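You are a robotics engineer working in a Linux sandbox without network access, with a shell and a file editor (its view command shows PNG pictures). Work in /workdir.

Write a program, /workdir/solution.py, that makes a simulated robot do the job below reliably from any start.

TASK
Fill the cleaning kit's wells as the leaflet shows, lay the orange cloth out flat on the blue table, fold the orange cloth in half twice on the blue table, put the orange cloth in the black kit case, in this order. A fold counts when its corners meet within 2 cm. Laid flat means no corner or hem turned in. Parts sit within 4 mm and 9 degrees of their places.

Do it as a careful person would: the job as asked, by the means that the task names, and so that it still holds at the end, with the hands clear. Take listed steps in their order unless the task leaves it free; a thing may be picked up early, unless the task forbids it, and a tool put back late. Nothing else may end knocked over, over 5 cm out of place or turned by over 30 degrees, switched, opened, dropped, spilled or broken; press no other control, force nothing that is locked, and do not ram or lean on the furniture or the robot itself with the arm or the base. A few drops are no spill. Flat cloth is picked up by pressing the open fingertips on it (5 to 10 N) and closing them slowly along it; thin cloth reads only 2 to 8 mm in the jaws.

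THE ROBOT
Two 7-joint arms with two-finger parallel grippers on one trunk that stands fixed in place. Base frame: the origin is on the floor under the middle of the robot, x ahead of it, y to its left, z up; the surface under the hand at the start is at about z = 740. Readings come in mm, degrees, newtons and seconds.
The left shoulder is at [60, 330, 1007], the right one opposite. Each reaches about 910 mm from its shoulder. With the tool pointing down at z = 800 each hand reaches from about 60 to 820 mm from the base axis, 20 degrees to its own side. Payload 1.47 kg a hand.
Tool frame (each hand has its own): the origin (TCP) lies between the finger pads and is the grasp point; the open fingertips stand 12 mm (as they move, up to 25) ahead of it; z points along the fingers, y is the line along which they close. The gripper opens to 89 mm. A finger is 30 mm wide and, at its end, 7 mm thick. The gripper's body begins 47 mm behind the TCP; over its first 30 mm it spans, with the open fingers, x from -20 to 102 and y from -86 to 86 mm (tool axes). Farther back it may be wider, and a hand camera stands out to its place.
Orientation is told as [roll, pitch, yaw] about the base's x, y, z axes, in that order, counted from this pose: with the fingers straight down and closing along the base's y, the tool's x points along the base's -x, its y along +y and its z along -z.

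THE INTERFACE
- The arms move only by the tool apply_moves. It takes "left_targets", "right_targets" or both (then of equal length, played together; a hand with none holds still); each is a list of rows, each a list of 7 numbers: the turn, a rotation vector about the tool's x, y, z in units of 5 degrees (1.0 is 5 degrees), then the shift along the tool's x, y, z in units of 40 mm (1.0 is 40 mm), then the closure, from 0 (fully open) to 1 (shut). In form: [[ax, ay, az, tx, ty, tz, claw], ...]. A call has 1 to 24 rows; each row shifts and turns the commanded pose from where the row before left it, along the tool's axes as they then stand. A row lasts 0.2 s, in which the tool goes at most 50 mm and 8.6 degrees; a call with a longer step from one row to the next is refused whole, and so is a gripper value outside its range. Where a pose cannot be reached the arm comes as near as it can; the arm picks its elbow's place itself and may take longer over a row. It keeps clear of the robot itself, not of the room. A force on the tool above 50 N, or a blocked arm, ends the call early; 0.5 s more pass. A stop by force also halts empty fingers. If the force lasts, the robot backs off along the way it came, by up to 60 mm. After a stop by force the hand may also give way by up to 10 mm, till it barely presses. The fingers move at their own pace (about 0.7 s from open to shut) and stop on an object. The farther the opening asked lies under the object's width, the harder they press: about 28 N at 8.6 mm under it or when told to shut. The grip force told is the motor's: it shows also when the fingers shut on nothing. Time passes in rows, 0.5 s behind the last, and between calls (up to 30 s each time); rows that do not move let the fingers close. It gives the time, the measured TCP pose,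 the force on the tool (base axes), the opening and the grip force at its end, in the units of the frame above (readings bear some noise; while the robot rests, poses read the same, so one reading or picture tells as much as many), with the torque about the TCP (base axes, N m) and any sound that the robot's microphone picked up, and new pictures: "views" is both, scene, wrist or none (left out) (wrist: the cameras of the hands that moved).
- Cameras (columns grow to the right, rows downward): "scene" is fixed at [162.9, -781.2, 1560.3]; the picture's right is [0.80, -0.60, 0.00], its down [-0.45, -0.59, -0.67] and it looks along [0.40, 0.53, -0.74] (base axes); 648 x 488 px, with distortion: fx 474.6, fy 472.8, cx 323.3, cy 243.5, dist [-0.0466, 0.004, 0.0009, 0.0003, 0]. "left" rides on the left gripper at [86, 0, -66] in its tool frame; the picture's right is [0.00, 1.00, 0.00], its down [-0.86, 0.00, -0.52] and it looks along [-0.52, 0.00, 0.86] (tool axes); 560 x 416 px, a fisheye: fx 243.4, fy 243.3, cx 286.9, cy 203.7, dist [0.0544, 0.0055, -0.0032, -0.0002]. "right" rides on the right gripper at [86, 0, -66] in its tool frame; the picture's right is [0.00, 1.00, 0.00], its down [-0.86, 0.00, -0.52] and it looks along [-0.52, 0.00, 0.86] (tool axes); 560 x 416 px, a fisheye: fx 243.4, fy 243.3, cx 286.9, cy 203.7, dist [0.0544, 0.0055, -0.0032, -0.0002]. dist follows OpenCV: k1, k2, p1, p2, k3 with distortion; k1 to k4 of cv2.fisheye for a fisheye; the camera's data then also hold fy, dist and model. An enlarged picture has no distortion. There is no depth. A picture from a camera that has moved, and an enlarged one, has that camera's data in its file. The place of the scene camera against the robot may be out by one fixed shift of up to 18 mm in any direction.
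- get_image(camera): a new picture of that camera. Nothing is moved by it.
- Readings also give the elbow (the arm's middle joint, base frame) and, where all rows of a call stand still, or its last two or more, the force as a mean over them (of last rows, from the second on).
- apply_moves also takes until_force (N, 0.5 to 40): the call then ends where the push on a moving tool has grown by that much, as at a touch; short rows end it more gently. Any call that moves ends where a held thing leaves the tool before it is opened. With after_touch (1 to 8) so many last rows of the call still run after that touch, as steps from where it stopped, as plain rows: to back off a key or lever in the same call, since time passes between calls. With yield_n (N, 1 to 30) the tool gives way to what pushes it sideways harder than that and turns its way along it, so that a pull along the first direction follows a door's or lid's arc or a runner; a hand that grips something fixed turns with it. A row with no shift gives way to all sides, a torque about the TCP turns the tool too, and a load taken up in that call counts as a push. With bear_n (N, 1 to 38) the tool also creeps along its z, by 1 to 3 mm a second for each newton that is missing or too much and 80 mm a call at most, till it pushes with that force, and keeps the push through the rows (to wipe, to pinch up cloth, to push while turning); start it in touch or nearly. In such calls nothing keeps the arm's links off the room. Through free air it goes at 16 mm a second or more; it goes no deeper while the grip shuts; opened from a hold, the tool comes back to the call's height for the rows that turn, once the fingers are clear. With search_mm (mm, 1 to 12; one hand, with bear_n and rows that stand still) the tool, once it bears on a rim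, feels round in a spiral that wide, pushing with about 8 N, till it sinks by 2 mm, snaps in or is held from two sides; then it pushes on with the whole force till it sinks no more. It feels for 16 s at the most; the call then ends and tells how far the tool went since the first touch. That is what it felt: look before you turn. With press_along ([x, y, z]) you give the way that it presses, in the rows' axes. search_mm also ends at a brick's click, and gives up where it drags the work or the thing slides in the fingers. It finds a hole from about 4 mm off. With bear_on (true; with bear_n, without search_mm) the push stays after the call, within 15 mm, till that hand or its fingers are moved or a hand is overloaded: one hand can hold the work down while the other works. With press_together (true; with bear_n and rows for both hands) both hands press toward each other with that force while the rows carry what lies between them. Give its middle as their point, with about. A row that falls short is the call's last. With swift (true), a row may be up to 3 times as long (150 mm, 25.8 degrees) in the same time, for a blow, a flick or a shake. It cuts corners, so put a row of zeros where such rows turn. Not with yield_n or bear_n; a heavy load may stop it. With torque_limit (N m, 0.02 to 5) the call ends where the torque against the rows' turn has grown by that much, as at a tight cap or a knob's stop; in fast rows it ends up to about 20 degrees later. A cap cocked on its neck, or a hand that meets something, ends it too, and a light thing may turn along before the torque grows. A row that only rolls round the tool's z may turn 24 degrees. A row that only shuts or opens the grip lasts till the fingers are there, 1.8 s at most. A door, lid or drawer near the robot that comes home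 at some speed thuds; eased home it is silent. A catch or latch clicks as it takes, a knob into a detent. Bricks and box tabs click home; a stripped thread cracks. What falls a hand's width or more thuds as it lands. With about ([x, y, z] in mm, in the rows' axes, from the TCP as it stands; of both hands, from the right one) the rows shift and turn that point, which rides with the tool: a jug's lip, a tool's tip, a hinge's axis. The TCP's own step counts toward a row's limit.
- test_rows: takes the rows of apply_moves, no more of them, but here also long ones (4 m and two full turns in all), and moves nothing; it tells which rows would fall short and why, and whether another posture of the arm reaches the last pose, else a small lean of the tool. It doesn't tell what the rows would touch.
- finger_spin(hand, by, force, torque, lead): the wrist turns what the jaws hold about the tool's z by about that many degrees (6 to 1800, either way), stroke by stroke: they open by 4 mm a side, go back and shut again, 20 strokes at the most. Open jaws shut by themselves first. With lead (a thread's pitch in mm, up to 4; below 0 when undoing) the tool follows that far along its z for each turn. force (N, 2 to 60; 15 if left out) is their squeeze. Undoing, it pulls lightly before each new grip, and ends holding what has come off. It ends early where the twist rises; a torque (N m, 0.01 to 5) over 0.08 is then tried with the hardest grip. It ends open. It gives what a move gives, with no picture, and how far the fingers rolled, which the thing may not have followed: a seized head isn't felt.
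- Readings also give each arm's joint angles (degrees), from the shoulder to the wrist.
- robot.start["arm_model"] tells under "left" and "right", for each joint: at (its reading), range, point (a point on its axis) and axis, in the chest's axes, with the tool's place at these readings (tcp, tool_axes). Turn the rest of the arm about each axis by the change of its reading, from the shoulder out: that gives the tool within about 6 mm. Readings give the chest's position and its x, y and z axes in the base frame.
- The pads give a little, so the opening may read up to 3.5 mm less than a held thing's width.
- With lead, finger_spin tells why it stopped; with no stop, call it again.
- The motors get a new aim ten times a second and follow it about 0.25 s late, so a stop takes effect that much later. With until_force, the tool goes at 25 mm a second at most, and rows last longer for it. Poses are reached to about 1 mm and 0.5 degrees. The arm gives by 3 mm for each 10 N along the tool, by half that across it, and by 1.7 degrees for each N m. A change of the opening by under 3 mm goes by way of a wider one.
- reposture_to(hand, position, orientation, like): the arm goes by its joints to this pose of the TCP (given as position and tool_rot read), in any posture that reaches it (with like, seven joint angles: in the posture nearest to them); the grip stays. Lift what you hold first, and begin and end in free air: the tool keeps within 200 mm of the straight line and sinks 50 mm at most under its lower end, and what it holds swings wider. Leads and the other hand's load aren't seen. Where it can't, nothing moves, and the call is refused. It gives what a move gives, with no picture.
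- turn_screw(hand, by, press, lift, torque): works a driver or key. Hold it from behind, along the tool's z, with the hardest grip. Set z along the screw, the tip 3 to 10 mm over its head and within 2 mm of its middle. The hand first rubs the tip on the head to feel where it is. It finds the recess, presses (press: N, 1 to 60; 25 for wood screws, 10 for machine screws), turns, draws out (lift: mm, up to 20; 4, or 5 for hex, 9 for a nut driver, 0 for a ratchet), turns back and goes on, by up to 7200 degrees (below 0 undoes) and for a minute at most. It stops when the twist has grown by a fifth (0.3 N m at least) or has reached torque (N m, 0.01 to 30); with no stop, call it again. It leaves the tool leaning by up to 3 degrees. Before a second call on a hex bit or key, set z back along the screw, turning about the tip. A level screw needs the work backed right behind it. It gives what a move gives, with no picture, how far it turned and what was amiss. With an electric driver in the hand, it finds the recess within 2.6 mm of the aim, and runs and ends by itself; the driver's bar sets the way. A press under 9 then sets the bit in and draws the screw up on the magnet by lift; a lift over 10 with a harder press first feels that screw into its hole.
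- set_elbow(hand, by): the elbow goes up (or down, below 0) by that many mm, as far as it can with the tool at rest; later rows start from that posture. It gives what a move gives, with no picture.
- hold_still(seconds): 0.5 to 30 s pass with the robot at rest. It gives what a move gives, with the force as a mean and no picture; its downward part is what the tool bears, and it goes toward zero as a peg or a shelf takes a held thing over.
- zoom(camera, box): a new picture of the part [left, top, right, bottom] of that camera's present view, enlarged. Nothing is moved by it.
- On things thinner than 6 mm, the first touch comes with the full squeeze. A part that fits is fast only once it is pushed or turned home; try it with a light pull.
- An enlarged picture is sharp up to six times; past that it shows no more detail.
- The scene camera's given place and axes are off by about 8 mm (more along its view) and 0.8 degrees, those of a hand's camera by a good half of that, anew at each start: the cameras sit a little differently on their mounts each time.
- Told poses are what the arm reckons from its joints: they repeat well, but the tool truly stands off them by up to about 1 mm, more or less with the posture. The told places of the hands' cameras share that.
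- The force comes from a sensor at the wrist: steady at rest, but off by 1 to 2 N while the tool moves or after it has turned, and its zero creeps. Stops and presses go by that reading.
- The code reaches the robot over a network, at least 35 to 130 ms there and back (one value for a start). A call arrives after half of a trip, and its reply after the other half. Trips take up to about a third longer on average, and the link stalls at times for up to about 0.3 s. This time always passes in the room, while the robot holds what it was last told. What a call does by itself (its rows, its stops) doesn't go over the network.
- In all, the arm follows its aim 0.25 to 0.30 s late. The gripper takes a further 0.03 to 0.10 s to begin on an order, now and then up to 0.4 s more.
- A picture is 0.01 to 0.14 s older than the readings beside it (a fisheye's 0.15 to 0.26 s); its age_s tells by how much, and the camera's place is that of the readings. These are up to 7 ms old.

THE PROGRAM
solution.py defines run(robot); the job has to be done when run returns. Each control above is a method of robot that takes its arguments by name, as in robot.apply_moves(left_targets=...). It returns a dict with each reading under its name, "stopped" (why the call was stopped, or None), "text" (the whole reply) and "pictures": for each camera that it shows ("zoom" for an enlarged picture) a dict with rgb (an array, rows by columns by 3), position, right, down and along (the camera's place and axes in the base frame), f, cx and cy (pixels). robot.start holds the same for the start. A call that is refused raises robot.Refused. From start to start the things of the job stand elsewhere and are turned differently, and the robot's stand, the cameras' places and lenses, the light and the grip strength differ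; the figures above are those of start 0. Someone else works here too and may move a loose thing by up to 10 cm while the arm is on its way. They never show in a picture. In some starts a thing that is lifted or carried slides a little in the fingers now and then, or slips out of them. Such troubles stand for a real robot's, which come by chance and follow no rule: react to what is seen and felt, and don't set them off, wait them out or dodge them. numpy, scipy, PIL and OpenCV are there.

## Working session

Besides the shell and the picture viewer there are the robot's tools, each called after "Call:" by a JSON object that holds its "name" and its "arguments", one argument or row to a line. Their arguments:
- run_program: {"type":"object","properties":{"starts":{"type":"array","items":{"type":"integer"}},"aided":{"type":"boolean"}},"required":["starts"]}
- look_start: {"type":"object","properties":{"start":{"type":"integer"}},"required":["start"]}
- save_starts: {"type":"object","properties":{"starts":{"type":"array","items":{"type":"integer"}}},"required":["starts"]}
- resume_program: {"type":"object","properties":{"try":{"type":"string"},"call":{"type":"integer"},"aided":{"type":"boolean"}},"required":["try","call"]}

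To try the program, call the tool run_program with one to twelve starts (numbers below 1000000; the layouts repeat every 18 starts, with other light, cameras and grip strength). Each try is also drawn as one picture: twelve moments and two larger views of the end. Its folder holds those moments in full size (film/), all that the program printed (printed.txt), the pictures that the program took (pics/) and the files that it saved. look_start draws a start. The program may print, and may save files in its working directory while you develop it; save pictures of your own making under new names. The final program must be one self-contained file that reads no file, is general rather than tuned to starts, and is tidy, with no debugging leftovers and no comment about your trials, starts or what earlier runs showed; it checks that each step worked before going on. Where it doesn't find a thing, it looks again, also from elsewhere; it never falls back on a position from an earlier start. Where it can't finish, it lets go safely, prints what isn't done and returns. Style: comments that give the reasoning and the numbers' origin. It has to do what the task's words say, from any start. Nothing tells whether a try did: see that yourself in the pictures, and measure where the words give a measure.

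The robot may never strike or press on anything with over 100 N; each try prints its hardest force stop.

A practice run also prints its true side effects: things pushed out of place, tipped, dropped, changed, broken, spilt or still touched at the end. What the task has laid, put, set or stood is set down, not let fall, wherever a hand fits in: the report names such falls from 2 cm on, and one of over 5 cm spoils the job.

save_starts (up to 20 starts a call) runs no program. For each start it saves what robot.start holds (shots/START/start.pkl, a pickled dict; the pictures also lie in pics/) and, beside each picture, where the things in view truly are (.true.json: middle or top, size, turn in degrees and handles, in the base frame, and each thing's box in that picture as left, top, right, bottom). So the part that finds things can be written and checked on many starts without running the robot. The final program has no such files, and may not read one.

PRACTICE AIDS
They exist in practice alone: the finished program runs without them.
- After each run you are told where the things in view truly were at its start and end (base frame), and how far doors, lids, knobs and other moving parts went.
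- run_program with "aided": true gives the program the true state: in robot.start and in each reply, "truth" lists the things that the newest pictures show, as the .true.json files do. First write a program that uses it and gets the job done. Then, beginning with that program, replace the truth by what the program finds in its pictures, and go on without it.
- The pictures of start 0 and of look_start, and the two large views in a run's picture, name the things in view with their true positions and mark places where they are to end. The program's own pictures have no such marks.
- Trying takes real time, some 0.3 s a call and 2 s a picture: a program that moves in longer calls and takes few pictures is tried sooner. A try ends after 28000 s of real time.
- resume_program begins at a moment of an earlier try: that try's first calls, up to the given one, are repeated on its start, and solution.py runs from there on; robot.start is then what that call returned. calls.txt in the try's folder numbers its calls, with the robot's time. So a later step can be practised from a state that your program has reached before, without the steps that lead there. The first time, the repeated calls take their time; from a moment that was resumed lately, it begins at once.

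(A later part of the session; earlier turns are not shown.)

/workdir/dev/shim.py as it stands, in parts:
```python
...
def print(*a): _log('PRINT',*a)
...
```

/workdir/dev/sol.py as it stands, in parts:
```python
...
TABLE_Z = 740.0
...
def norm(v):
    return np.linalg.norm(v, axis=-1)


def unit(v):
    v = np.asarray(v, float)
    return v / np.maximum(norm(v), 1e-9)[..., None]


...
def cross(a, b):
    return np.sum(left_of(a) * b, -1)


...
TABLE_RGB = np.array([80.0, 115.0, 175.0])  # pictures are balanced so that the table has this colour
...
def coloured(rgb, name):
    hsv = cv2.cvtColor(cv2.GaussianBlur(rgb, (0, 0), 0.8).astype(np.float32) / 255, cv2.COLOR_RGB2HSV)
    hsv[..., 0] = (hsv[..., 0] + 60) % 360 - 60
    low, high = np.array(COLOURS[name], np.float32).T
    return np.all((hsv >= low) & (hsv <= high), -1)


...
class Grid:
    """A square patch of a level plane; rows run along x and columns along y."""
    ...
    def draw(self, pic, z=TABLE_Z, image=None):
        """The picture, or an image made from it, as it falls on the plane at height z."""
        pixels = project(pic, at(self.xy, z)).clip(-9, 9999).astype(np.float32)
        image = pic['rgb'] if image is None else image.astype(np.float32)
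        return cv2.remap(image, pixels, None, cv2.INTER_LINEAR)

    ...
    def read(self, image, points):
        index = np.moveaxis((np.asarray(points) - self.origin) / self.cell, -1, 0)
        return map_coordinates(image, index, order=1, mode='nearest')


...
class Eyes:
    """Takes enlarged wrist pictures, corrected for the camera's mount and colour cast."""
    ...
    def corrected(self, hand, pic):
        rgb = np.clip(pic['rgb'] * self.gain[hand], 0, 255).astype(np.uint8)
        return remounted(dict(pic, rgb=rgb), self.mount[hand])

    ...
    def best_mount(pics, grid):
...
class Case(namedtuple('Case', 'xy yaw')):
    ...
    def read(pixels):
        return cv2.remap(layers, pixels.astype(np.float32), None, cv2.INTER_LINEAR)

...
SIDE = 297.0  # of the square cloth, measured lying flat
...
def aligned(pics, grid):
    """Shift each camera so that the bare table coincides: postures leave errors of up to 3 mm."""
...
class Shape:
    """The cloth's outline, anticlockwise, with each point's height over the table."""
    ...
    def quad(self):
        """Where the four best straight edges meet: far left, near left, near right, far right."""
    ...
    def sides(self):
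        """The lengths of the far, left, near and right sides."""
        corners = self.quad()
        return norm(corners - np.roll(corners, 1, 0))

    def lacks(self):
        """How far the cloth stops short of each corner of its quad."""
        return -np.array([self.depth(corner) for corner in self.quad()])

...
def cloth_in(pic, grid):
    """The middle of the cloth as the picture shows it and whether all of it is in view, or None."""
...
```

View /workdir/pics/a.png

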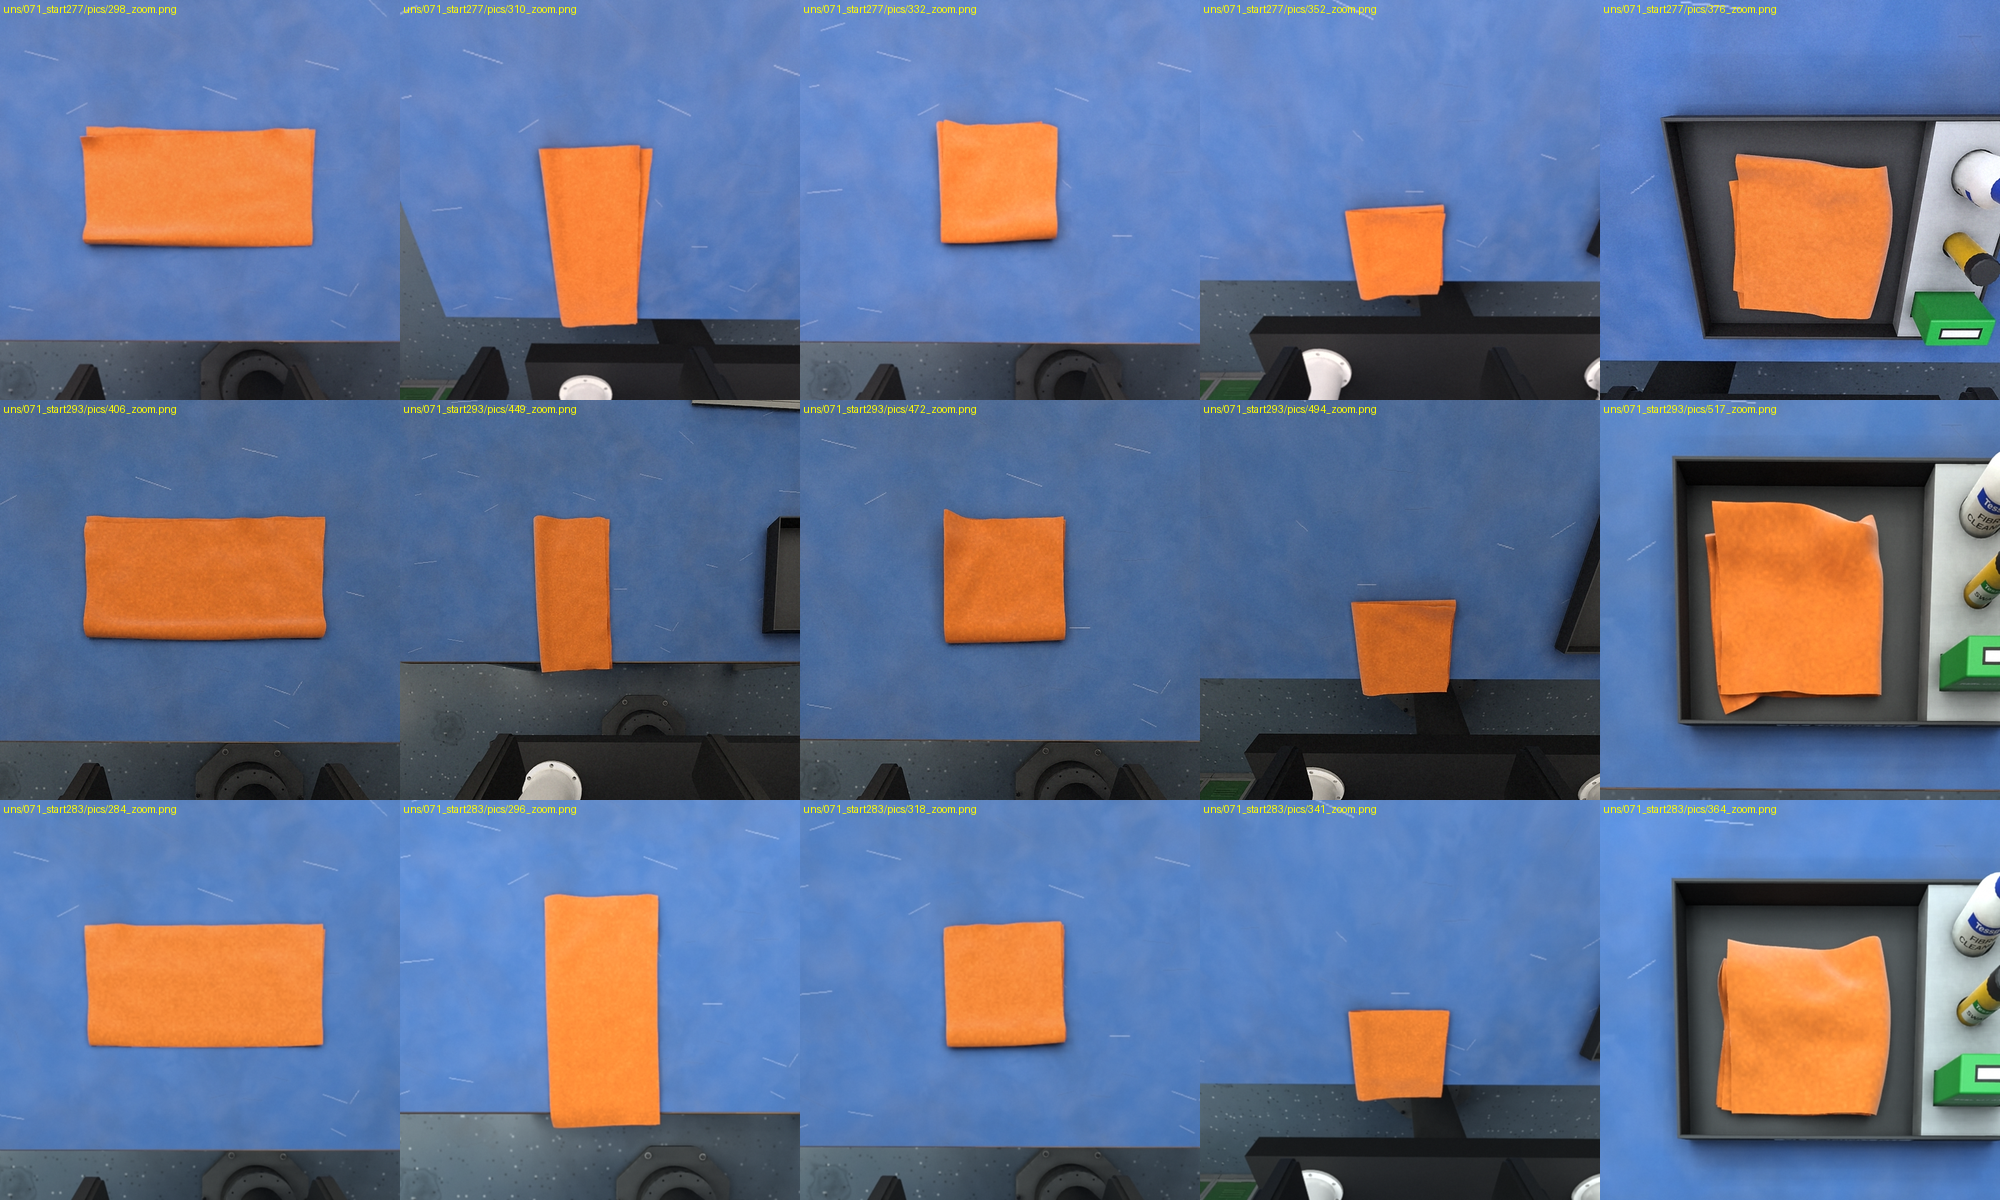

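```bash
cd /workdir; for f in F F2 F3; do echo "== $f"; head -30 dev/$f | cut -c1-220; done; ls runs | cut -d_ -f1 | uniq -c | tail -32 | awk '{printf "%s:%s ",$2,$1}'
```

```text
== F
#!/usr/bin/env python3
# per fold: errors of the seen quad against the true corners, and where the top half landed
import sys,glob,re,pickle; sys.path.insert(0,'/workdir/dev')
from sol import *
from multiprocessing import Pool
def one(d):
    L=open(d+'/log.txt').read().split('\n'); out=[]; on=0; call=0
    for i,l in enumerate(L):
        w=l.split()
        if w and w[0].isdigit(): call=int(w[0])
        if l.startswith('EDGE'): edge=float(w[1])
        if l.startswith('STEP') and w[1]!='slide': on=w[1]==sys.argv[1]; start=end=None; rel=0
        H=[eval(x) for x in re.findall(r' [lr](\[.*?\])\[',l)]
        if on and len(H)==2 and '>take' in w[2]: start=np.array(H); pre=last
        if on and len(H)==2 and w[2].endswith('carry'):
            end=np.array(H); m=re.search(r'\|orange \((\[.*?\])',l); held=np.reshape(eval(m.group(1)),(4,3)) if m else None
        if on and w[2:] and 'withdraw' in w[2]: rel=1
        if l.startswith('SHAPE'):
            last=min((f for f in glob.glob(d+'/my/*shape.pkl') if int(f.split('/')[-1][:3])>=call)); K=np.reshape(eval(l.split(' K ')[1]),(4,3))
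            if on and rel and start is not None:
                pics,c,half,t=pickle.load(open(pre,'rb')); q=Shape(pics,Grid(c,half)).quad(); K0=np.array(t['own_corners'],float); on=0
                e0=round((edge-30)/50)*50+30; s=f'{d[14:].replace("_start","/"):7s} e{edge-e0:+.0f}'
                for h,(n,f) in enumerate(((1,0),(2,3))):
                    if sys.argv[1]!='fold_once' and h: break
                    a,b=norm(K0[:,:2]-q[n]).argmin(),norm(K0[:,:2]-q[f]).argmin()
                    s+=' | far%+3.0f,%+3.0f z%2d L%3.0f d%+3.0f sym%+3.0f held%+3.0f land%+3.0f off%+3.0f,%+3.0f'%(*(q[f]-K0[b,:2]),K0[b,2]-740,norm(q[f]-q[n]),start[h,0]-(q[f,0]-299),end[h,0]-(2*q[f,0]-299-start[h,0]),h
                out.append(s)
    return out
ds=sorted(sum([glob.glob(f'/workdir/runs/{g}*') for g in sys.argv[2:]],[]),key=lambda d:(d[14:17],int(d.split('start')[-1])))
for o in Pool(6).map(one,ds):
== F2
#!/usr/bin/env python3
# F2 step globs: per fold, how near and far corners move: before | lift | close | carry | release
import sys,glob,re,numpy as np
E=[330,280,330,330,280,330,330,280,230,230,230,230,380,330,330,280,280,280]
for d in sorted(sum([glob.glob('/workdir/runs/'+g.replace('/','_start')) for g in sys.argv[2:]],[]),key=lambda d:(d[14:17],int(d.split('start')[-1].split('_')[0]))):
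    edge=E[int(d.split('start')[-1].split('_')[0])%18]; on=0; K=None; S={}
    for l in open(d+'/log.txt'):
        w=l.split()
        if l.startswith('STEP') and w[1]!='slide': on=w[1]==sys.argv[1]; S={}
        if l.startswith('DRAWN'): S['d']=''.join(l.split()[1:])
        m=re.search(r'\|orange \((\[.*?\])',l)
        if m: K=np.reshape(eval(m.group(1)),(4,3))
        if not on or not w[0].isdigit(): continue
        g=[float(x) for x in re.findall(r' g([\d.]+)',l)]
        if 'take>travel' in w[2] or 'get_ready>travel' in w[2]: S={'0':K}
        elif re.search('take(>go|>grip)?$',w[2]): S['lift' if g[-1]>30 else 'close']=K
        elif 'carry' in w[2]: S['carry']=K
        elif 'withdraw' in w[2]: S['end']=K
        elif 'end' in S:
            K0=S['0']; o=np.argsort(K0[:,0]); key=(lambda i:-K0[i,1]) if sys.argv[1]=='fold_once' else (lambda i:K0[i,2])
            near,far=sorted(o[:2],key=key),sorted(o[2:],key=key)
            f=lambda a,b,I:' '.join('%3d,%3d'%tuple((S[a]-S[b])[i,:2]) for i in I)
            print('%-7s'%d[14:].replace('_start','/'),' '.join('%3d,%3d'%(K0[i,0]-edge,K0[i,2]-740) for i in near),'|N',f('close','0',near),'|Flift',f('lift','0',far),'|Fclose',f('close','lift',far),'|Frest',f('end','clo
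            S={}
== F3
#!/usr/bin/env python3
# F3 step globs: held corners (mean for fold 2, right one for fold 1) relative to the right fingertips at close | carry; then their moves at open | withdraw; far corner relative to tips at the end
import sys,glob,re,numpy as np
R=[]
for d in sorted(sum([glob.glob('/workdir/runs/'+g.replace('/','_start')) for g in sys.argv[2:]],[])):
    on=0; K=None; S={}
    for l in open(d+'/log.txt'):
        w=l.split()
        if l.startswith('STEP') and w[1]!='slide': on=w[1]==sys.argv[1]; S={}
        m=re.search(r'\|orange \((\[.*?\])',l)
        if m: K=np.reshape(eval(m.group(1)),(4,3))
        if on and w[0]=='SHAPE':
            sides=np.array(eval(re.search(r'sides (\[.*?\])',l).group(1)))
            if 'end' not in S: s0=sides; continue
            K0=S['0']; o=np.argsort(K0[:,0]); near,far=o[:2],o[2:]
            if sys.argv[1]=='fold_once': near,far=near[[K0[near,1].argmin()]],far[[K0[far,1].argmin()]]
            g=lambda k,I:S[k][I].mean(0); j=lambda v:','.join('%3d'%round(x) for x in v)
            v=[g('0',near)[:2]-S['tclose'][:2],g('close',near)-S['tclose'],g('carry',near)-S['tcarry'],g('open',near)-g('carry',near),(g('end',near)-g('open',near))[:2],(g('end',near)-S['tcarry'])[:2],(g('carry',far)-S['
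            R.append(np.concatenate(v)); names='pre close carry open out land far farmove off wide'.split()
            print('%-7s'%d[14:].replace('_start','/'),*['|%s'%j(x) for n,x in zip(names,v)]); S={}
        if not on or not w[0].isdigit(): continue
        g=[float(x) for x in re.findall(r' g([\d.]+)',l)]; m=re.search(r' r(\[.*?\])',l); tip=m and np.array(eval(m.group(1)))+[0,17.5,-17.5]
        if 'get_ready>travel' in w[2]: S={'0':K}
        elif re.search('take(>go|>grip)?$',w[2]): S['close']=K; S['tclose']=tip
        elif 'carry' in w[2]: S['carry']=K; S['tcarry']=tip
        elif 'withdraw' in w[2]: S['end' if 'open' in S else 'open']=K
print(names); print('mean',np.round(np.mean(R,0)).astype(int).tolist()); print('sd  ',np.round(np.std(R,0),1).tolist())
039:12 040:1 041:1 042:12 043:12 044:1 045:12 046:12 047:12 048:12 049:1 050:1 051:1 052:1 053:1 054:12 055:1 056:1 057:12 058:12 059:1 060:12 061:12 062:12 063:12 064:10 065:8 066:8 067:12 068:1 070:1 071:12 
```

```bash
cd /workdir && python3 - <<'EOF'
from PIL import Image
import numpy as np, cv2
fs=[('277',n) for n in (332,350,374,378)]+[('293',n) for n in (472,492,515,519)]
ims=[]
for s,n in fs:
    im=np.array(Image.open(f'runs/071_start{s}/pics/{n}_zoom.png').convert('RGB')).astype(int)
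    m=((im[...,0]-im[...,2]>90)&(im[...,0]-im[...,1]>70)).astype(np.uint8)
    c=max(cv2.findContours(m,0,1)[0],key=cv2.contourArea); x,y,w,h=cv2.boundingRect(c); r=max(w,h)//2+14; cx,cy=x+w//2,y+h//2
    ims.append(np.array(Image.fromarray(im.astype(np.uint8)).crop((cx-r,cy-r,cx+r,cy+r)).resize((400,400),Image.BICUBIC)))
Image.fromarray(np.vstack([np.hstack(ims[:4]),np.hstack(ims[4:])])).save('pics/b.png')
EOF
```

```text
(no output)
```

View /workdir/pics/b.png

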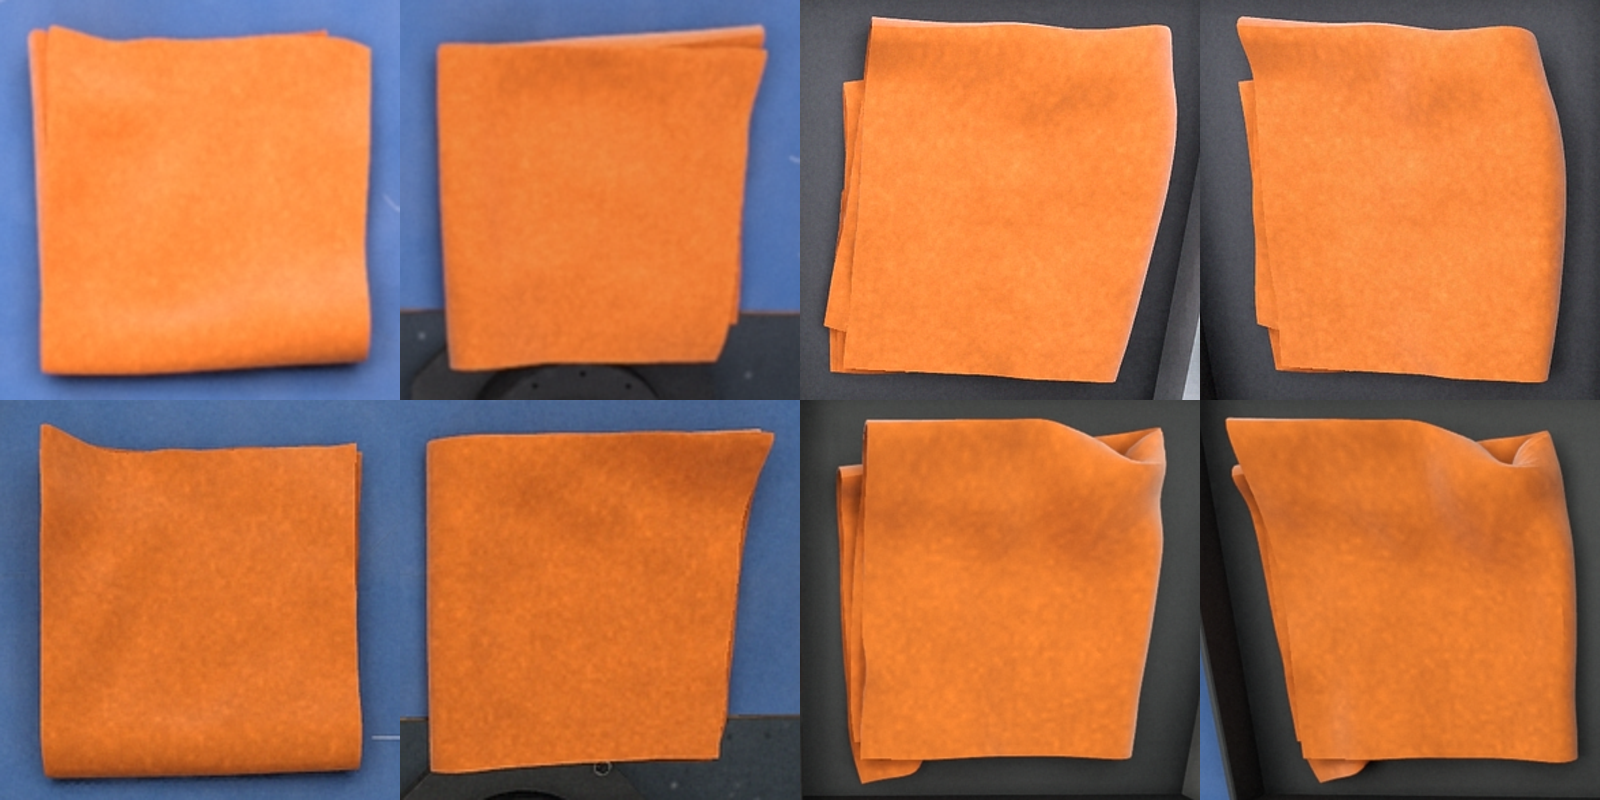

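```bash
cd /workdir && cmp solution.py final_071.py; cat runs/071_start277/pics/376_zoom.json | tr -d ' \n' | cut -c1-500; echo; ls runs/071_start277/pics | head -30 | tr '\n' ' '; nproc; cat > dev/t26.py <<'EOF'
# offline: rebuild the last attempt's outlines (after fold 1, before fold 2, after fold 2, in the tray) from a run's pictures
import sys,glob,json,pickle,os
from sol import *
from PIL import Image
from multiprocessing import Pool
def load(f):
    j=json.load(open(f[:-4]+'.json')); p={k:(np.array(v,float) if isinstance(v,list) else v) for k,v in j.items()}
    p['rgb']=np.array(Image.open(f).convert('RGB')); p['n']=int(os.path.basename(f).split('_')[0]); return p
def one(d):
    cv2.setNumThreads(1)
    fs=sorted(glob.glob(d+'/pics/*_zoom.png'),key=lambda f:int(os.path.basename(f).split('_')[0]))
    P=[load(f) for f in fs[:8]]; E=Eyes.__new__(Eyes); E.gain={}; E.mount={}
    for h,ps,c in (('left',P[::2],(520,260)),('right',P[1::2],(540,-200))):
        t=np.concatenate([p['rgb'][coloured(p['rgb'],'table')] for p in ps]); E.gain[h]=TABLE_RGB/np.median(t,0); E.mount[h]=E.best_mount(ps,Grid(c,280))
    P=[p for p in map(load,fs[-75:]) if p['position'][2]<1300]; out=[]
    for k in range(len(P)-3,-1,-3):
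        h='right' if not out else 'left'; ps=[E.corrected(h,p) for p in P[k:k+3]]
        if ps[0]['position'][2]>1160: continue
        c=(ps[0]['position']+ps[2]['position'])[:2]/2; g=Grid(c,210 if not out else 275)
        if not all(f and f[1] for f in (cloth_in(p,g) for p in ps)): continue
        s=Shape(aligned(ps,g),g); s.n=ps[0]['n']; s.z=round(ps[0]['position'][2]-740,-1); out.append(s)
        if s.area>0.8*SIDE**2: break
    pickle.dump(out[::-1],open('/tmp/sh_'+os.path.basename(d)+'.pkl','wb'))
    return os.path.basename(d),len(out)
if __name__=='__main__':
    print(Pool(6).map(one,sum([sorted(glob.glob(f'/workdir/runs/{g}*')) for g in sys.argv[1:]],[]),1)[:3])
EOF
cd dev && time OMP_NUM_THREADS=1 python3 t26.py 071 067 058 057 054 2>&1 | tail -5
```

```text
{"position":[564.4,-256.8,1069.4],"right":[0.0022,-1.0,-0.0011],"down":[-0.8456,-0.0024,0.5339],"along":[-0.5339,-0.0002,-0.8456],"f":488.7,"cx":282.4,"cy":440.3,"age_s":0.231}

000_left.json 000_left.png 000_right.json 000_right.png 000_scene.json 000_scene.png 002_scene.json 002_scene.png 003_left.json 003_left.png 004_right.json 004_right.png 009_zoom.json 009_zoom.png 010_zoom.json 010_zoom.png 012_zoom.json 012_zoom.png 013_zoom.json 013_zoom.png 016_zoom.json 016_zoom.png 017_zoom.json 017_zoom.png 019_zoom.json 019_zoom.png 020_zoom.json 020_zoom.png 026_zoom.json 026_zoom.png 2
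[('071_start266', 6), ('071_start276', 4), ('071_start277', 3)]
real	3m15.638s
user	6m0.548s
sys	0m24.170s
```

```bash
cd /workdir/dev && cat > t27.py <<'EOF'
import glob,pickle,re,os
from sol import *
T={'071':{266:[419,-131,746,423,-129,747,412,-137,749,416,-133,745],276:[412,-129,747,412,-135,748,409,-141,749,409,-130,745],277:[386,-183,748,365,-193,750,361,-187,745,362,-191,747],278:[317,-130,745,320,-131,753,325,-128,754,317,-136,752],279:[319,-25,745,318,-33,749,323,-30,748,321,-26,747],280:[309,-33,745,310,-40,750,311,-35,748,312,-32,746],281:[326,-175,745,330,-180,750,330,-180,748,328,-174,746],283:[419,-177,745,417,-179,746,414,-184,751,411,-193,752],284:[415,-127,746,416,-129,748,413,-134,749,413,-128,745],287:[359,-182,745,364,-188,749,374,-183,748,363,-184,748],288:[420,-133,749,417,-137,752,416,-135,746,419,-134,747],293:[398,-134,745,414,-130,750,422,-130,752,414,-133,756]},
'067':{264:[463,-137,750,461,-131,745,460,-131,747,463,-132,748],265:[407,-180,747,408,-181,745,409,-184,754,417,-176,748],267:[371,-133,748,368,-136,751,364,-131,745,372,-128,746],268:[364,-185,750,366,-175,745,369,-175,747,367,-180,749],269:[363,-181,745,366,-177,747,369,-180,748,365,-186,751],270:[410,-137,752,415,-136,752,423,-129,750,419,-137,750],271:[361,-133,753,360,-131,751,366,-123,749,359,-128,745],272:[419,-84,748,415,-81,746,418,-77,745,418,-90,751],273:[425,-183,745,430,-187,749,435,-181,748,428,-183,748],274:[362,-135,754,363,-130,745,369,-127,747,363,-131,752],275:[413,-129,750,417,-131,746,415,-128,745,415,-135,753]}}
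def spread(K): K=np.reshape(K,(4,3)); return norm(K[:,None]-K).max()
def data():
    for f in sorted(glob.glob('/tmp/sh_*.pkl')):
        name=f[8:-4]; r,st=name.split('_start'); K=T.get(r,{}).get(int(st)); lg=f'/workdir/runs/{name}/log.txt'
        if os.path.exists(lg): K=eval(re.findall(r'\|orange \((\[.*?\])',open(lg).read())[-1])
        yield r+'/'+st,(spread(K) if K else 0 if r=='058' else 999),pickle.load(open(f,'rb'))
if __name__=='__main__':
  for name,sp,S in data():
    print(name,round(sp),[(s.n,int(s.z),round(s.area/SIDE**2,2)) for s in S][-7:]) if name[:3]=='071' else 0
EOF
python3 t27.py; python3 - <<'EOF'
import json,glob
fs=sorted(glob.glob('/workdir/runs/071_start277/pics/*_zoom.json'))[-30:]
print([(f[-13:-10],[int(v) for v in json.load(open(f))['position']]) for f in fs])
EOF
```

```text
[('258', [467, 357, 1190]), ('261', [296, 234, 1189]), ('263', [468, 113, 1190]), ('271', [406, 337, 1120]), ('273', [551, 234, 1119]), ('275', [406, 132, 1119]), ('279', [76, 990, 1204]), ('286', [76, 990, 1204]), ('296', [458, 328, 1070]), ('298', [331, 238, 1069]), ('300', [456, 150, 1070]), ('308', [407, 409, 1119]), ('310', [553, 306, 1119]), ('312', [407, 204, 1120]), ('315', [76, 990, 1204]), ('321', [76, 990, 1204]), ('330', [459, 395, 1070]), ('332', [335, 305, 1069]), ('334', [461, 215, 1069]), ('338', [561, -301, 1190]), ('340', [390, -181, 1190]), ('342', [562, -58, 1190]), ('350', [328, 263, 1120]), ('352', [472, 161, 1119]), ('354', [326, 58, 1120]), ('359', [76, 990, 1204]), ('364', [76, 990, 1204]), ('374', [440, -166, 1070]), ('376', [564, -256, 1069]), ('378', [439, -343, 1069])]Traceback (most recent call last):
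  File "/workdir/dev/t27.py", line 12, in <module>
    for name,sp,S in data():
                     ~~~~^^
  File "/workdir/dev/t27.py", line 9, in data
    if os.path.exists(lg): K=eval(re.findall(r'\|orange \((\[.*?\])',open(lg).read())[-1])
                                  ~~~~~~~~~~~~~~~~~~~~~~~~~~~~~~~~~~~~~~~~~~~~~~~~~~~^^^^
IndexError: list index out of range
```

```bash
cd /workdir/dev && python3 - <<'EOF'
s=open('t26.py').read()
s=s.replace("if p['position'][2]<1300]","if norm(p['position']-load(d+'/pics/000_scene.png')['position'])>5]")
open('t26.py','w').write(s)
s=open('t27.py').read()
s=s.replace("if os.path.exists(lg): K=","if os.path.exists(lg) and '|orange' in open(lg).read(): K=")
open('t27.py','w').write(s)
EOF
sed -i 's/Pool(6)/Pool(2)/' t26.py; time OMP_NUM_THREADS=1 python3 t26.py 071 067 058 057 054 2>&1 | tail -3; python3 t27.py; ls ../runs/058_start234
```

```text
[('071_start266', 6), ('071_start276', 4), ('071_start277', 6)]
071/266 14 [(319, 380, 0.99), (342, 330, 0.51), (354, 380, 0.51), (377, 330, 0.26), (399, 380, 0.25), (423, 320, 0.25)]
071/276 13 [(296, 330, 0.5), (337, 330, 0.25), (358, 380, 0.25), (381, 330, 0.24)]
071/277 25 [(271, 390, 0.97), (296, 340, 0.5), (308, 390, 0.5), (330, 340, 0.25), (350, 390, 0.25), (374, 330, 0.24)]
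071/278 12 [(260, 380, 1.0), (284, 330, 0.5), (295, 380, 0.5), (318, 330, 0.25), (339, 380, 0.25), (362, 330, 0.22)]
071/279 9 [(260, 390, 0.98), (282, 340, 0.49), (294, 390, 0.5), (317, 340, 0.25), (337, 390, 0.25), (360, 330, 0.24)]
071/280 9 [(232, 370, 0.98), (254, 320, 0.49), (266, 370, 0.5), (289, 320, 0.25), (310, 370, 0.25), (334, 330, 0.23)]
071/281 8 [(241, 380, 1.0), (266, 330, 0.51), (278, 370, 0.51), (300, 330, 0.26), (321, 380, 0.26), (345, 330, 0.25)]
071/283 19 [(258, 390, 1.03), (282, 340, 0.52), (294, 390, 0.51), (316, 340, 0.26), (338, 390, 0.26), (362, 330, 0.23)]
071/284 8 [(249, 380, 0.98), (411, 330, 0.5), (423, 380, 0.5), (445, 330, 0.25), (465, 380, 0.25), (488, 330, 0.24)]
071/287 15 [(231, 370, 0.98), (254, 320, 0.5), (266, 370, 0.5), (277, 370, 0.5), (300, 320, 0.25), (321, 370, 0.25), (345, 340, 0.23)]
071/288 6 [(270, 380, 0.98), (300, 330, 0.49), (348, 330, 0.25), (370, 380, 0.25), (395, 340, 0.24)]
071/293 25 [(404, 330, 0.49), (470, 330, 0.25), (492, 380, 0.25), (515, 320, 0.24)]
calls.txt
film
film.png
pics
printed.txt
solution.py
real	4m7.361s
user	7m33.900s
sys	0m22.310s
```

```bash
cd /workdir/dev && cat > t28.py <<'EOF'
from t27 import *
R=[]
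for name,sp,S in data():
    if sp>60 or not S or S[-1].area>0.3*SIDE**2: continue
    fl=[s for s in S if s.area>0.8*SIDE**2]; H=[s for s in S if 0.4<s.area/SIDE**2<0.6]; Q=[s for s in S[:-1] if s.area/SIDE**2<0.35]
    if not(H and Q): continue
    f=S[-1]; q=f.quad(); near=norm(f.xy-q[1])<50
    out=[-cross(unit(q[i+1]-q[i]),f.xy[near]-q[i]).min() for i in (0,1)]
    h=H[0].sides(); half=h[[0,2]].min()/2
    w=H[-1].sides()[[0,2]] if len(H)>1 else [np.nan]*2
    R.append((sp,'%s %2d | f1 L%+3.0f R%+3.0f aside%+3.0f | turned far%+3.0f near%+3.0f | f2 far%+3.0f near%+3.0f L%+3.0f R%+3.0f lack%3.0f | pre lack%3.0f | tray out %2.0f %2.0f lack%3.0f'%(name,sp,h[1]-half,h[3]-half,h[0]-h[2],*(np.array(w)-half),*(Q[0].sides()[[0,2,1,3]]-half),Q[0].lacks()[3],Q[-1].lacks()[2],*out,f.lacks()[1])))
for r in sorted(R,reverse=True): print(r[1])
EOF
python3 t28.py
```

```text
054/204 31 | f1 L -1 R -0 aside +8 | turned far -1 near -0 | f2 far +8 near +1 L +7 R +1 lack  2 | pre lack -1 | tray out  4  0 lack  3
054/208 27 | f1 L -3 R +1 aside +5 | turned far -2 near +1 | f2 far +7 near -2 L -1 R +5 lack  4 | pre lack  3 | tray out  2  1 lack  5
071/277 25 | f1 L +1 R -2 aside +3 | turned far -0 near -2 | f2 far +5 near -0 L -3 R +1 lack  8 | pre lack  7 | tray out  2  3 lack  4
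071/293 25 | f1 L -2 R -0 aside -1 | turned far+nan near+nan | f2 far +1 near +2 L +0 R -1 lack  1 | pre lack -1 | tray out  0 14 lack  2
054/203 22 | f1 L +0 R -2 aside -3 | turned far+nan near+nan | f2 far +2 near +2 L +2 R +0 lack  3 | pre lack  2 | tray out  1  0 lack  9
054/202 21 | f1 L -0 R -0 aside +2 | turned far -1 near -2 | f2 far -0 near +2 L -5 R +1 lack  1 | pre lack -1 | tray out  2  1 lack  3
057/224 21 | f1 L -1 R -1 aside +0 | turned far -2 near +0 | f2 far +2 near +2 L +0 R -2 lack  2 | pre lack  2 | tray out  2  1 lack  9
071/283 19 | f1 L -3 R +1 aside +2 | turned far -3 near +0 | f2 far +2 near +0 L -4 R -0 lack  2 | pre lack -2 | tray out  2  0 lack  6
057/222 16 | f1 L -2 R -1 aside -2 | turned far+nan near+nan | f2 far +1 near +2 L -1 R -4 lack  0 | pre lack -0 | tray out  0  0 lack  4
057/220 16 | f1 L -0 R -0 aside +0 | turned far -2 near -1 | f2 far +0 near +1 L -2 R +3 lack  5 | pre lack  5 | tray out  0  0 lack  6
054/209 15 | f1 L +1 R -1 aside +1 | turned far +0 near -2 | f2 far +0 near +3 L -1 R -1 lack  5 | pre lack  1 | tray out  0  4 lack  2
054/200 15 | f1 L -0 R -1 aside -2 | turned far -0 near -2 | f2 far +8 near +0 L -1 R +2 lack  8 | pre lack 10 | tray out  0  3 lack  8
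067/270 15 | f1 L +1 R +0 aside -6 | turned far +1 near +1 | f2 far +3 near +2 L +2 R +1 lack  2 | pre lack  4 | tray out  1  3 lack  7
071/287 15 | f1 L -1 R -0 aside +1 | turned far -1 near +0 | f2 far +4 near +1 L -1 R -0 lack  5 | pre lack  5 | tray out  0  2 lack  2
054/213 15 | f1 L -0 R -1 aside -3 | turned far -0 near -2 | f2 far +3 near +1 L +0 R +1 lack  2 | pre lack  1 | tray out  1  1 lack  9
057/221 14 | f1 L -2 R -0 aside -0 | turned far -3 near -0 | f2 far -1 near -0 L -1 R +1 lack  7 | pre lack  5 | tray out  1  0 lack  7
057/217 14 | f1 L -4 R +2 aside +4 | turned far -2 near -0 | f2 far -0 near +1 L -1 R -1 lack  1 | pre lack -1 | tray out  1  2 lack  7
067/272 14 | f1 L -1 R +0 aside -1 | turned far -0 near -1 | f2 far +1 near +2 L -3 R -2 lack -0 | pre lack -0 | tray out  3  0 lack  3
071/266 13 | f1 L -3 R +6 aside +8 | turned far -2 near +3 | f2 far +2 near +2 L -1 R +5 lack  4 | pre lack  4 | tray out  0  0 lack  9
057/232 13 | f1 L +2 R -1 aside +5 | turned far -1 near +1 | f2 far +4 near +1 L -2 R +1 lack  4 | pre lack  1 | tray out  1  0 lack  8
067/265 12 | f1 L -1 R +2 aside -1 | turned far -3 near +1 | f2 far +5 near +2 L -2 R +1 lack  5 | pre lack  3 | tray out  2  1 lack  5
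057/223 12 | f1 L -1 R +2 aside +5 | turned far -3 near +3 | f2 far +3 near +1 L +1 R -3 lack  3 | pre lack  2 | tray out  0  1 lack 11
067/274 12 | f1 L -1 R +0 aside -2 | turned far -1 near -1 | f2 far -1 near +2 L -2 R -5 lack  1 | pre lack  4 | tray out  1  1 lack  6
054/206 12 | f1 L -2 R -1 aside +1 | turned far -4 near -2 | f2 far -1 near -0 L -1 R -0 lack  3 | pre lack  6 | tray out  0  1 lack  4
071/276 12 | f1 L +1 R -2 aside +0 | turned far+nan near+nan | f2 far +2 near +1 L -6 R -1 lack  3 | pre lack  3 | tray out  0  0 lack  3
057/230 12 | f1 L +1 R +0 aside +6 | turned far -1 near +1 | f2 far +3 near +0 L -3 R +3 lack  6 | pre lack  4 | tray out  1  0 lack  4
057/207 12 | f1 L +1 R -1 aside -2 | turned far -0 near -1 | f2 far +1 near +2 L -2 R +0 lack  1 | pre lack -1 | tray out  1  1 lack  5
071/278 12 | f1 L -0 R -3 aside +0 | turned far -1 near -2 | f2 far +0 near +0 L -1 R +1 lack  2 | pre lack  2 | tray out  1  1 lack  4
054/210 12 | f1 L -2 R -1 aside +3 | turned far -4 near -2 | f2 far +0 near -1 L -7 R -3 lack  1 | pre lack  1 | tray out  1  1 lack  5
067/271 11 | f1 L -2 R -4 aside +2 | turned far -4 near -2 | f2 far -1 near +1 L -2 R -1 lack  1 | pre lack  2 | tray out  0  0 lack  9
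067/268 11 | f1 L +0 R +0 aside -0 | turned far -2 near +1 | f2 far -1 near +2 L -4 R -3 lack  1 | pre lack -0 | tray out  0  0 lack  7
057/219 11 | f1 L -1 R -2 aside -3 | turned far -0 near -1 | f2 far +5 near +0 L -1 R -0 lack  5 | pre lack  5 | tray out  2  0 lack  2
054/198 10 | f1 L -0 R +0 aside +1 | turned far -1 near -0 | f2 far -0 near +2 L -1 R +1 lack  3 | pre lack  0 | tray out  0  1 lack  7
067/275 10 | f1 L -0 R -2 aside -3 | turned far +0 near -2 | f2 far +0 near +2 L +2 R -5 lack  2 | pre lack  2 | tray out  1  0 lack  2
067/273 10 | f1 L +1 R -1 aside -2 | turned far+nan near+nan | f2 far +1 near +2 L -1 R +2 lack  4 | pre lack  5 | tray out  1  3 lack  2
067/267 10 | f1 L -2 R +0 aside +3 | turned far -2 near -1 | f2 far +2 near +2 L -3 R +0 lack  3 | pre lack  5 | tray out  1  1 lack  4
057/233 10 | f1 L -2 R +1 aside +3 | turned far -2 near -0 | f2 far +6 near +1 L-10 R +1 lack  1 | pre lack  2 | tray out  0  1 lack  5
067/269  9 | f1 L +0 R -3 aside +1 | turned far -2 near -1 | f2 far +3 near +0 L -3 R +1 lack  3 | pre lack  3 | tray out  3  0 lack  2
071/280  9 | f1 L -0 R -1 aside +2 | turned far +0 near -0 | f2 far -0 near +3 L +1 R +1 lack  1 | pre lack  3 | tray out  1  0 lack  2
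057/226  9 | f1 L -0 R +1 aside -2 | turned far -1 near +0 | f2 far +0 near +2 L -1 R +0 lack  2 | pre lack  2 | tray out  0 -0 lack  5
071/279  9 | f1 L -1 R +1 aside -1 | turned far -2 near +0 | f2 far -1 near +2 L -3 R +0 lack  0 | pre lack -0 | tray out  0  1 lack  4
054/211  8 | f1 L -0 R -1 aside -1 | turned far+nan near+nan | f2 far +0 near +2 L +1 R -1 lack  0 | pre lack  5 | tray out  1  0 lack  7
071/281  8 | f1 L +0 R -1 aside +0 | turned far -0 near -2 | f2 far +5 near -0 L -2 R -0 lack  3 | pre lack -0 | tray out  2  2 lack -1
067/264  8 | f1 L -1 R +1 aside -2 | turned far -0 near -0 | f2 far +1 near +2 L -5 R +0 lack  1 | pre lack  0 | tray out  3  1 lack  2
071/284  7 | f1 L -4 R +0 aside -0 | turned far -3 near +0 | f2 far -1 near +1 L -4 R -1 lack  1 | pre lack  1 | tray out  0  1 lack  4
071/288  6 | f1 L +0 R -1 aside -1 | turned far+nan near+nan | f2 far +0 near +2 L -2 R +1 lack  1 | pre lack  1 | tray out  0  0 lack  8
058/245  0 | f1 L +1 R -2 aside -4 | turned far +0 near -2 | f2 far +5 near +1 L +0 R +1 lack  3 | pre lack  3 | tray out  1  1 lack  2
058/244  0 | f1 L +2 R -1 aside -4 | turned far +2 near -0 | f2 far +5 near +2 L -2 R +1 lack  5 | pre lack  4 | tray out  1  3 lack  4
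058/243  0 | f1 L -0 R -1 aside -2 | turned far +0 near -2 | f2 far +0 near +2 L -2 R +1 lack  4 | pre lack  4 | tray out  1  0 lack  4
058/242  0 | f1 L -2 R +2 aside -4 | turned far -1 near +0 | f2 far +2 near +3 L +1 R +0 lack  2 | pre lack  3 | tray out  2  1 lack  1
058/241  0 | f1 L -0 R +1 aside -1 | turned far -0 near -1 | f2 far +3 near +2 L +2 R -2 lack  3 | pre lack  4 | tray out  0  1 lack  4
058/240  0 | f1 L +0 R +0 aside -3 | turned far +1 near -2 | f2 far +4 near +2 L -1 R +1 lack  3 | pre lack  2 | tray out  0  1 lack  4
058/239  0 | f1 L -2 R +1 aside -1 | turned far+nan near+nan | f2 far +1 near +2 L -0 R -1 lack  1 | pre lack -1 | tray out  1  1 lack  8
058/238  0 | f1 L -1 R +0 aside -1 | turned far -1 near +1 | f2 far -1 near +2 L -2 R -3 lack  0 | pre lack -0 | tray out  2  1 lack  4
058/237  0 | f1 L -1 R -0 aside -3 | turned far -0 near -0 | f2 far +3 near +1 L -2 R +0 lack  6 | pre lack  5 | tray out  1  0 lack  6
058/236  0 | f1 L +0 R -0 aside -4 | turned far +0 near -1 | f2 far +6 near +1 L -1 R -3 lack  4 | pre lack  5 | tray out  1  1 lack  3
058/235  0 | f1 L -0 R -0 aside -3 | turned far -1 near +0 | f2 far +4 near +1 L -2 R +1 lack  0 | pre lack  1 | tray out -0  2 lack  2
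058/234  0 | f1 L -4 R +2 aside -1 | turned far -4 near +1 | f2 far -1 near +1 L -5 R +2 lack  7 | pre lack  3 | tray out  0  0 lack  8
```

```bash
cd /workdir/dev
cat > t29.py <<'EOF'
# collect (pics, shape, truth) for half and quarter folds from aided runs
import glob,pickle,sys
from sol import *
out=[]
for d in sorted(glob.glob('/workdir/runs/05[47]*')+glob.glob('/workdir/runs/04[68]*')):
    prev=1
    for f in sorted(glob.glob(d+'/my/*shape.pkl')):
        pics,c,half,t=pickle.load(open(f,'rb'))
        if not t or pics[0]['position'][2]>1095: continue
        K=np.array(t['own_corners'],float); D=np.sort(norm(K[:,None]-K),1)
        if D[:,1].max()>40: continue
        s=Shape(pics,Grid(c,half)); kind='H' if s.area>0.4*SIDE**2 else 'T' if half<230 else 'Q'
        if kind!='H' and D.max()>45: continue
        out.append((d[14:].replace('_start','/')+':'+f.split('/')[-1][:3],kind,pics,s,K))
pickle.dump(out,open('/tmp/folds.pkl','wb')); print(len(out),[sum(o[1]==k for o in out) for k in 'HQT'])
EOF
time python3 t29.py; cat > t30.py <<'EOF'
import pickle
from sol import *
from PIL import Image
D=pickle.load(open('/tmp/folds.pkl','rb')); R=[]
for name,kind,pics,s,K in D:
    if kind!='H': continue
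    q=s.quad()
    for c in (0,3):
        i=norm(K[:,:2]-q[c]).argsort()[:2]; i=i[K[i,2].argsort()]; e=K[i[1]]-K[i[0]]
        R.append((e[0],name,e,pics,q[c]))
R.sort(key=lambda r:r[0]); print([int(r[0]) for r in R if r[1][:3]>'050'])
tiles=[]
for e0,name,e,pics,c in R[:36:2]:
    g=Grid(c+(-15,-25*np.sign(c[1]-pics[1]['position'][1])),35,0.4); row=[]
    for p in pics:
        im=g.draw(p,TABLE_Z+3)[::-1,::-1].astype(float); v=np.log(im[...,1]+10); v=np.clip(128+500*(v-np.median(v[im[...,0]>im[...,2]+40])),0,255).astype(np.uint8); row.append(v)
    t=np.hstack(row); cv2.putText(t,f'{name} {e}',(2,12),0,0.42,255); tiles.append(t)
Image.fromarray(np.vstack([np.hstack(tiles[i:i+3]) for i in range(0,18,3)])).save('../pics/a.png')
EOF
python3 t30.py
```

```text
166 [64, 59, 43]
[-12, -11, -11, -10, -10, -8, -7, -7, -7, -7, -6, -5, -5, -5, -5, -5, -4, -4, -4, -4, -4, -4, -3, -3, -3, -3, -3, -3, -3, -3, -2, -2, -2, -1, -1, -1, -1, -1, -1, 0, 0, 0, 0, 0, 1, 1, 1, 2, 2, 2, 2, 2, 2, 4, 4, 6, 13, 15]
real	0m26.875s
user	0m20.713s
sys	0m5.471s
```

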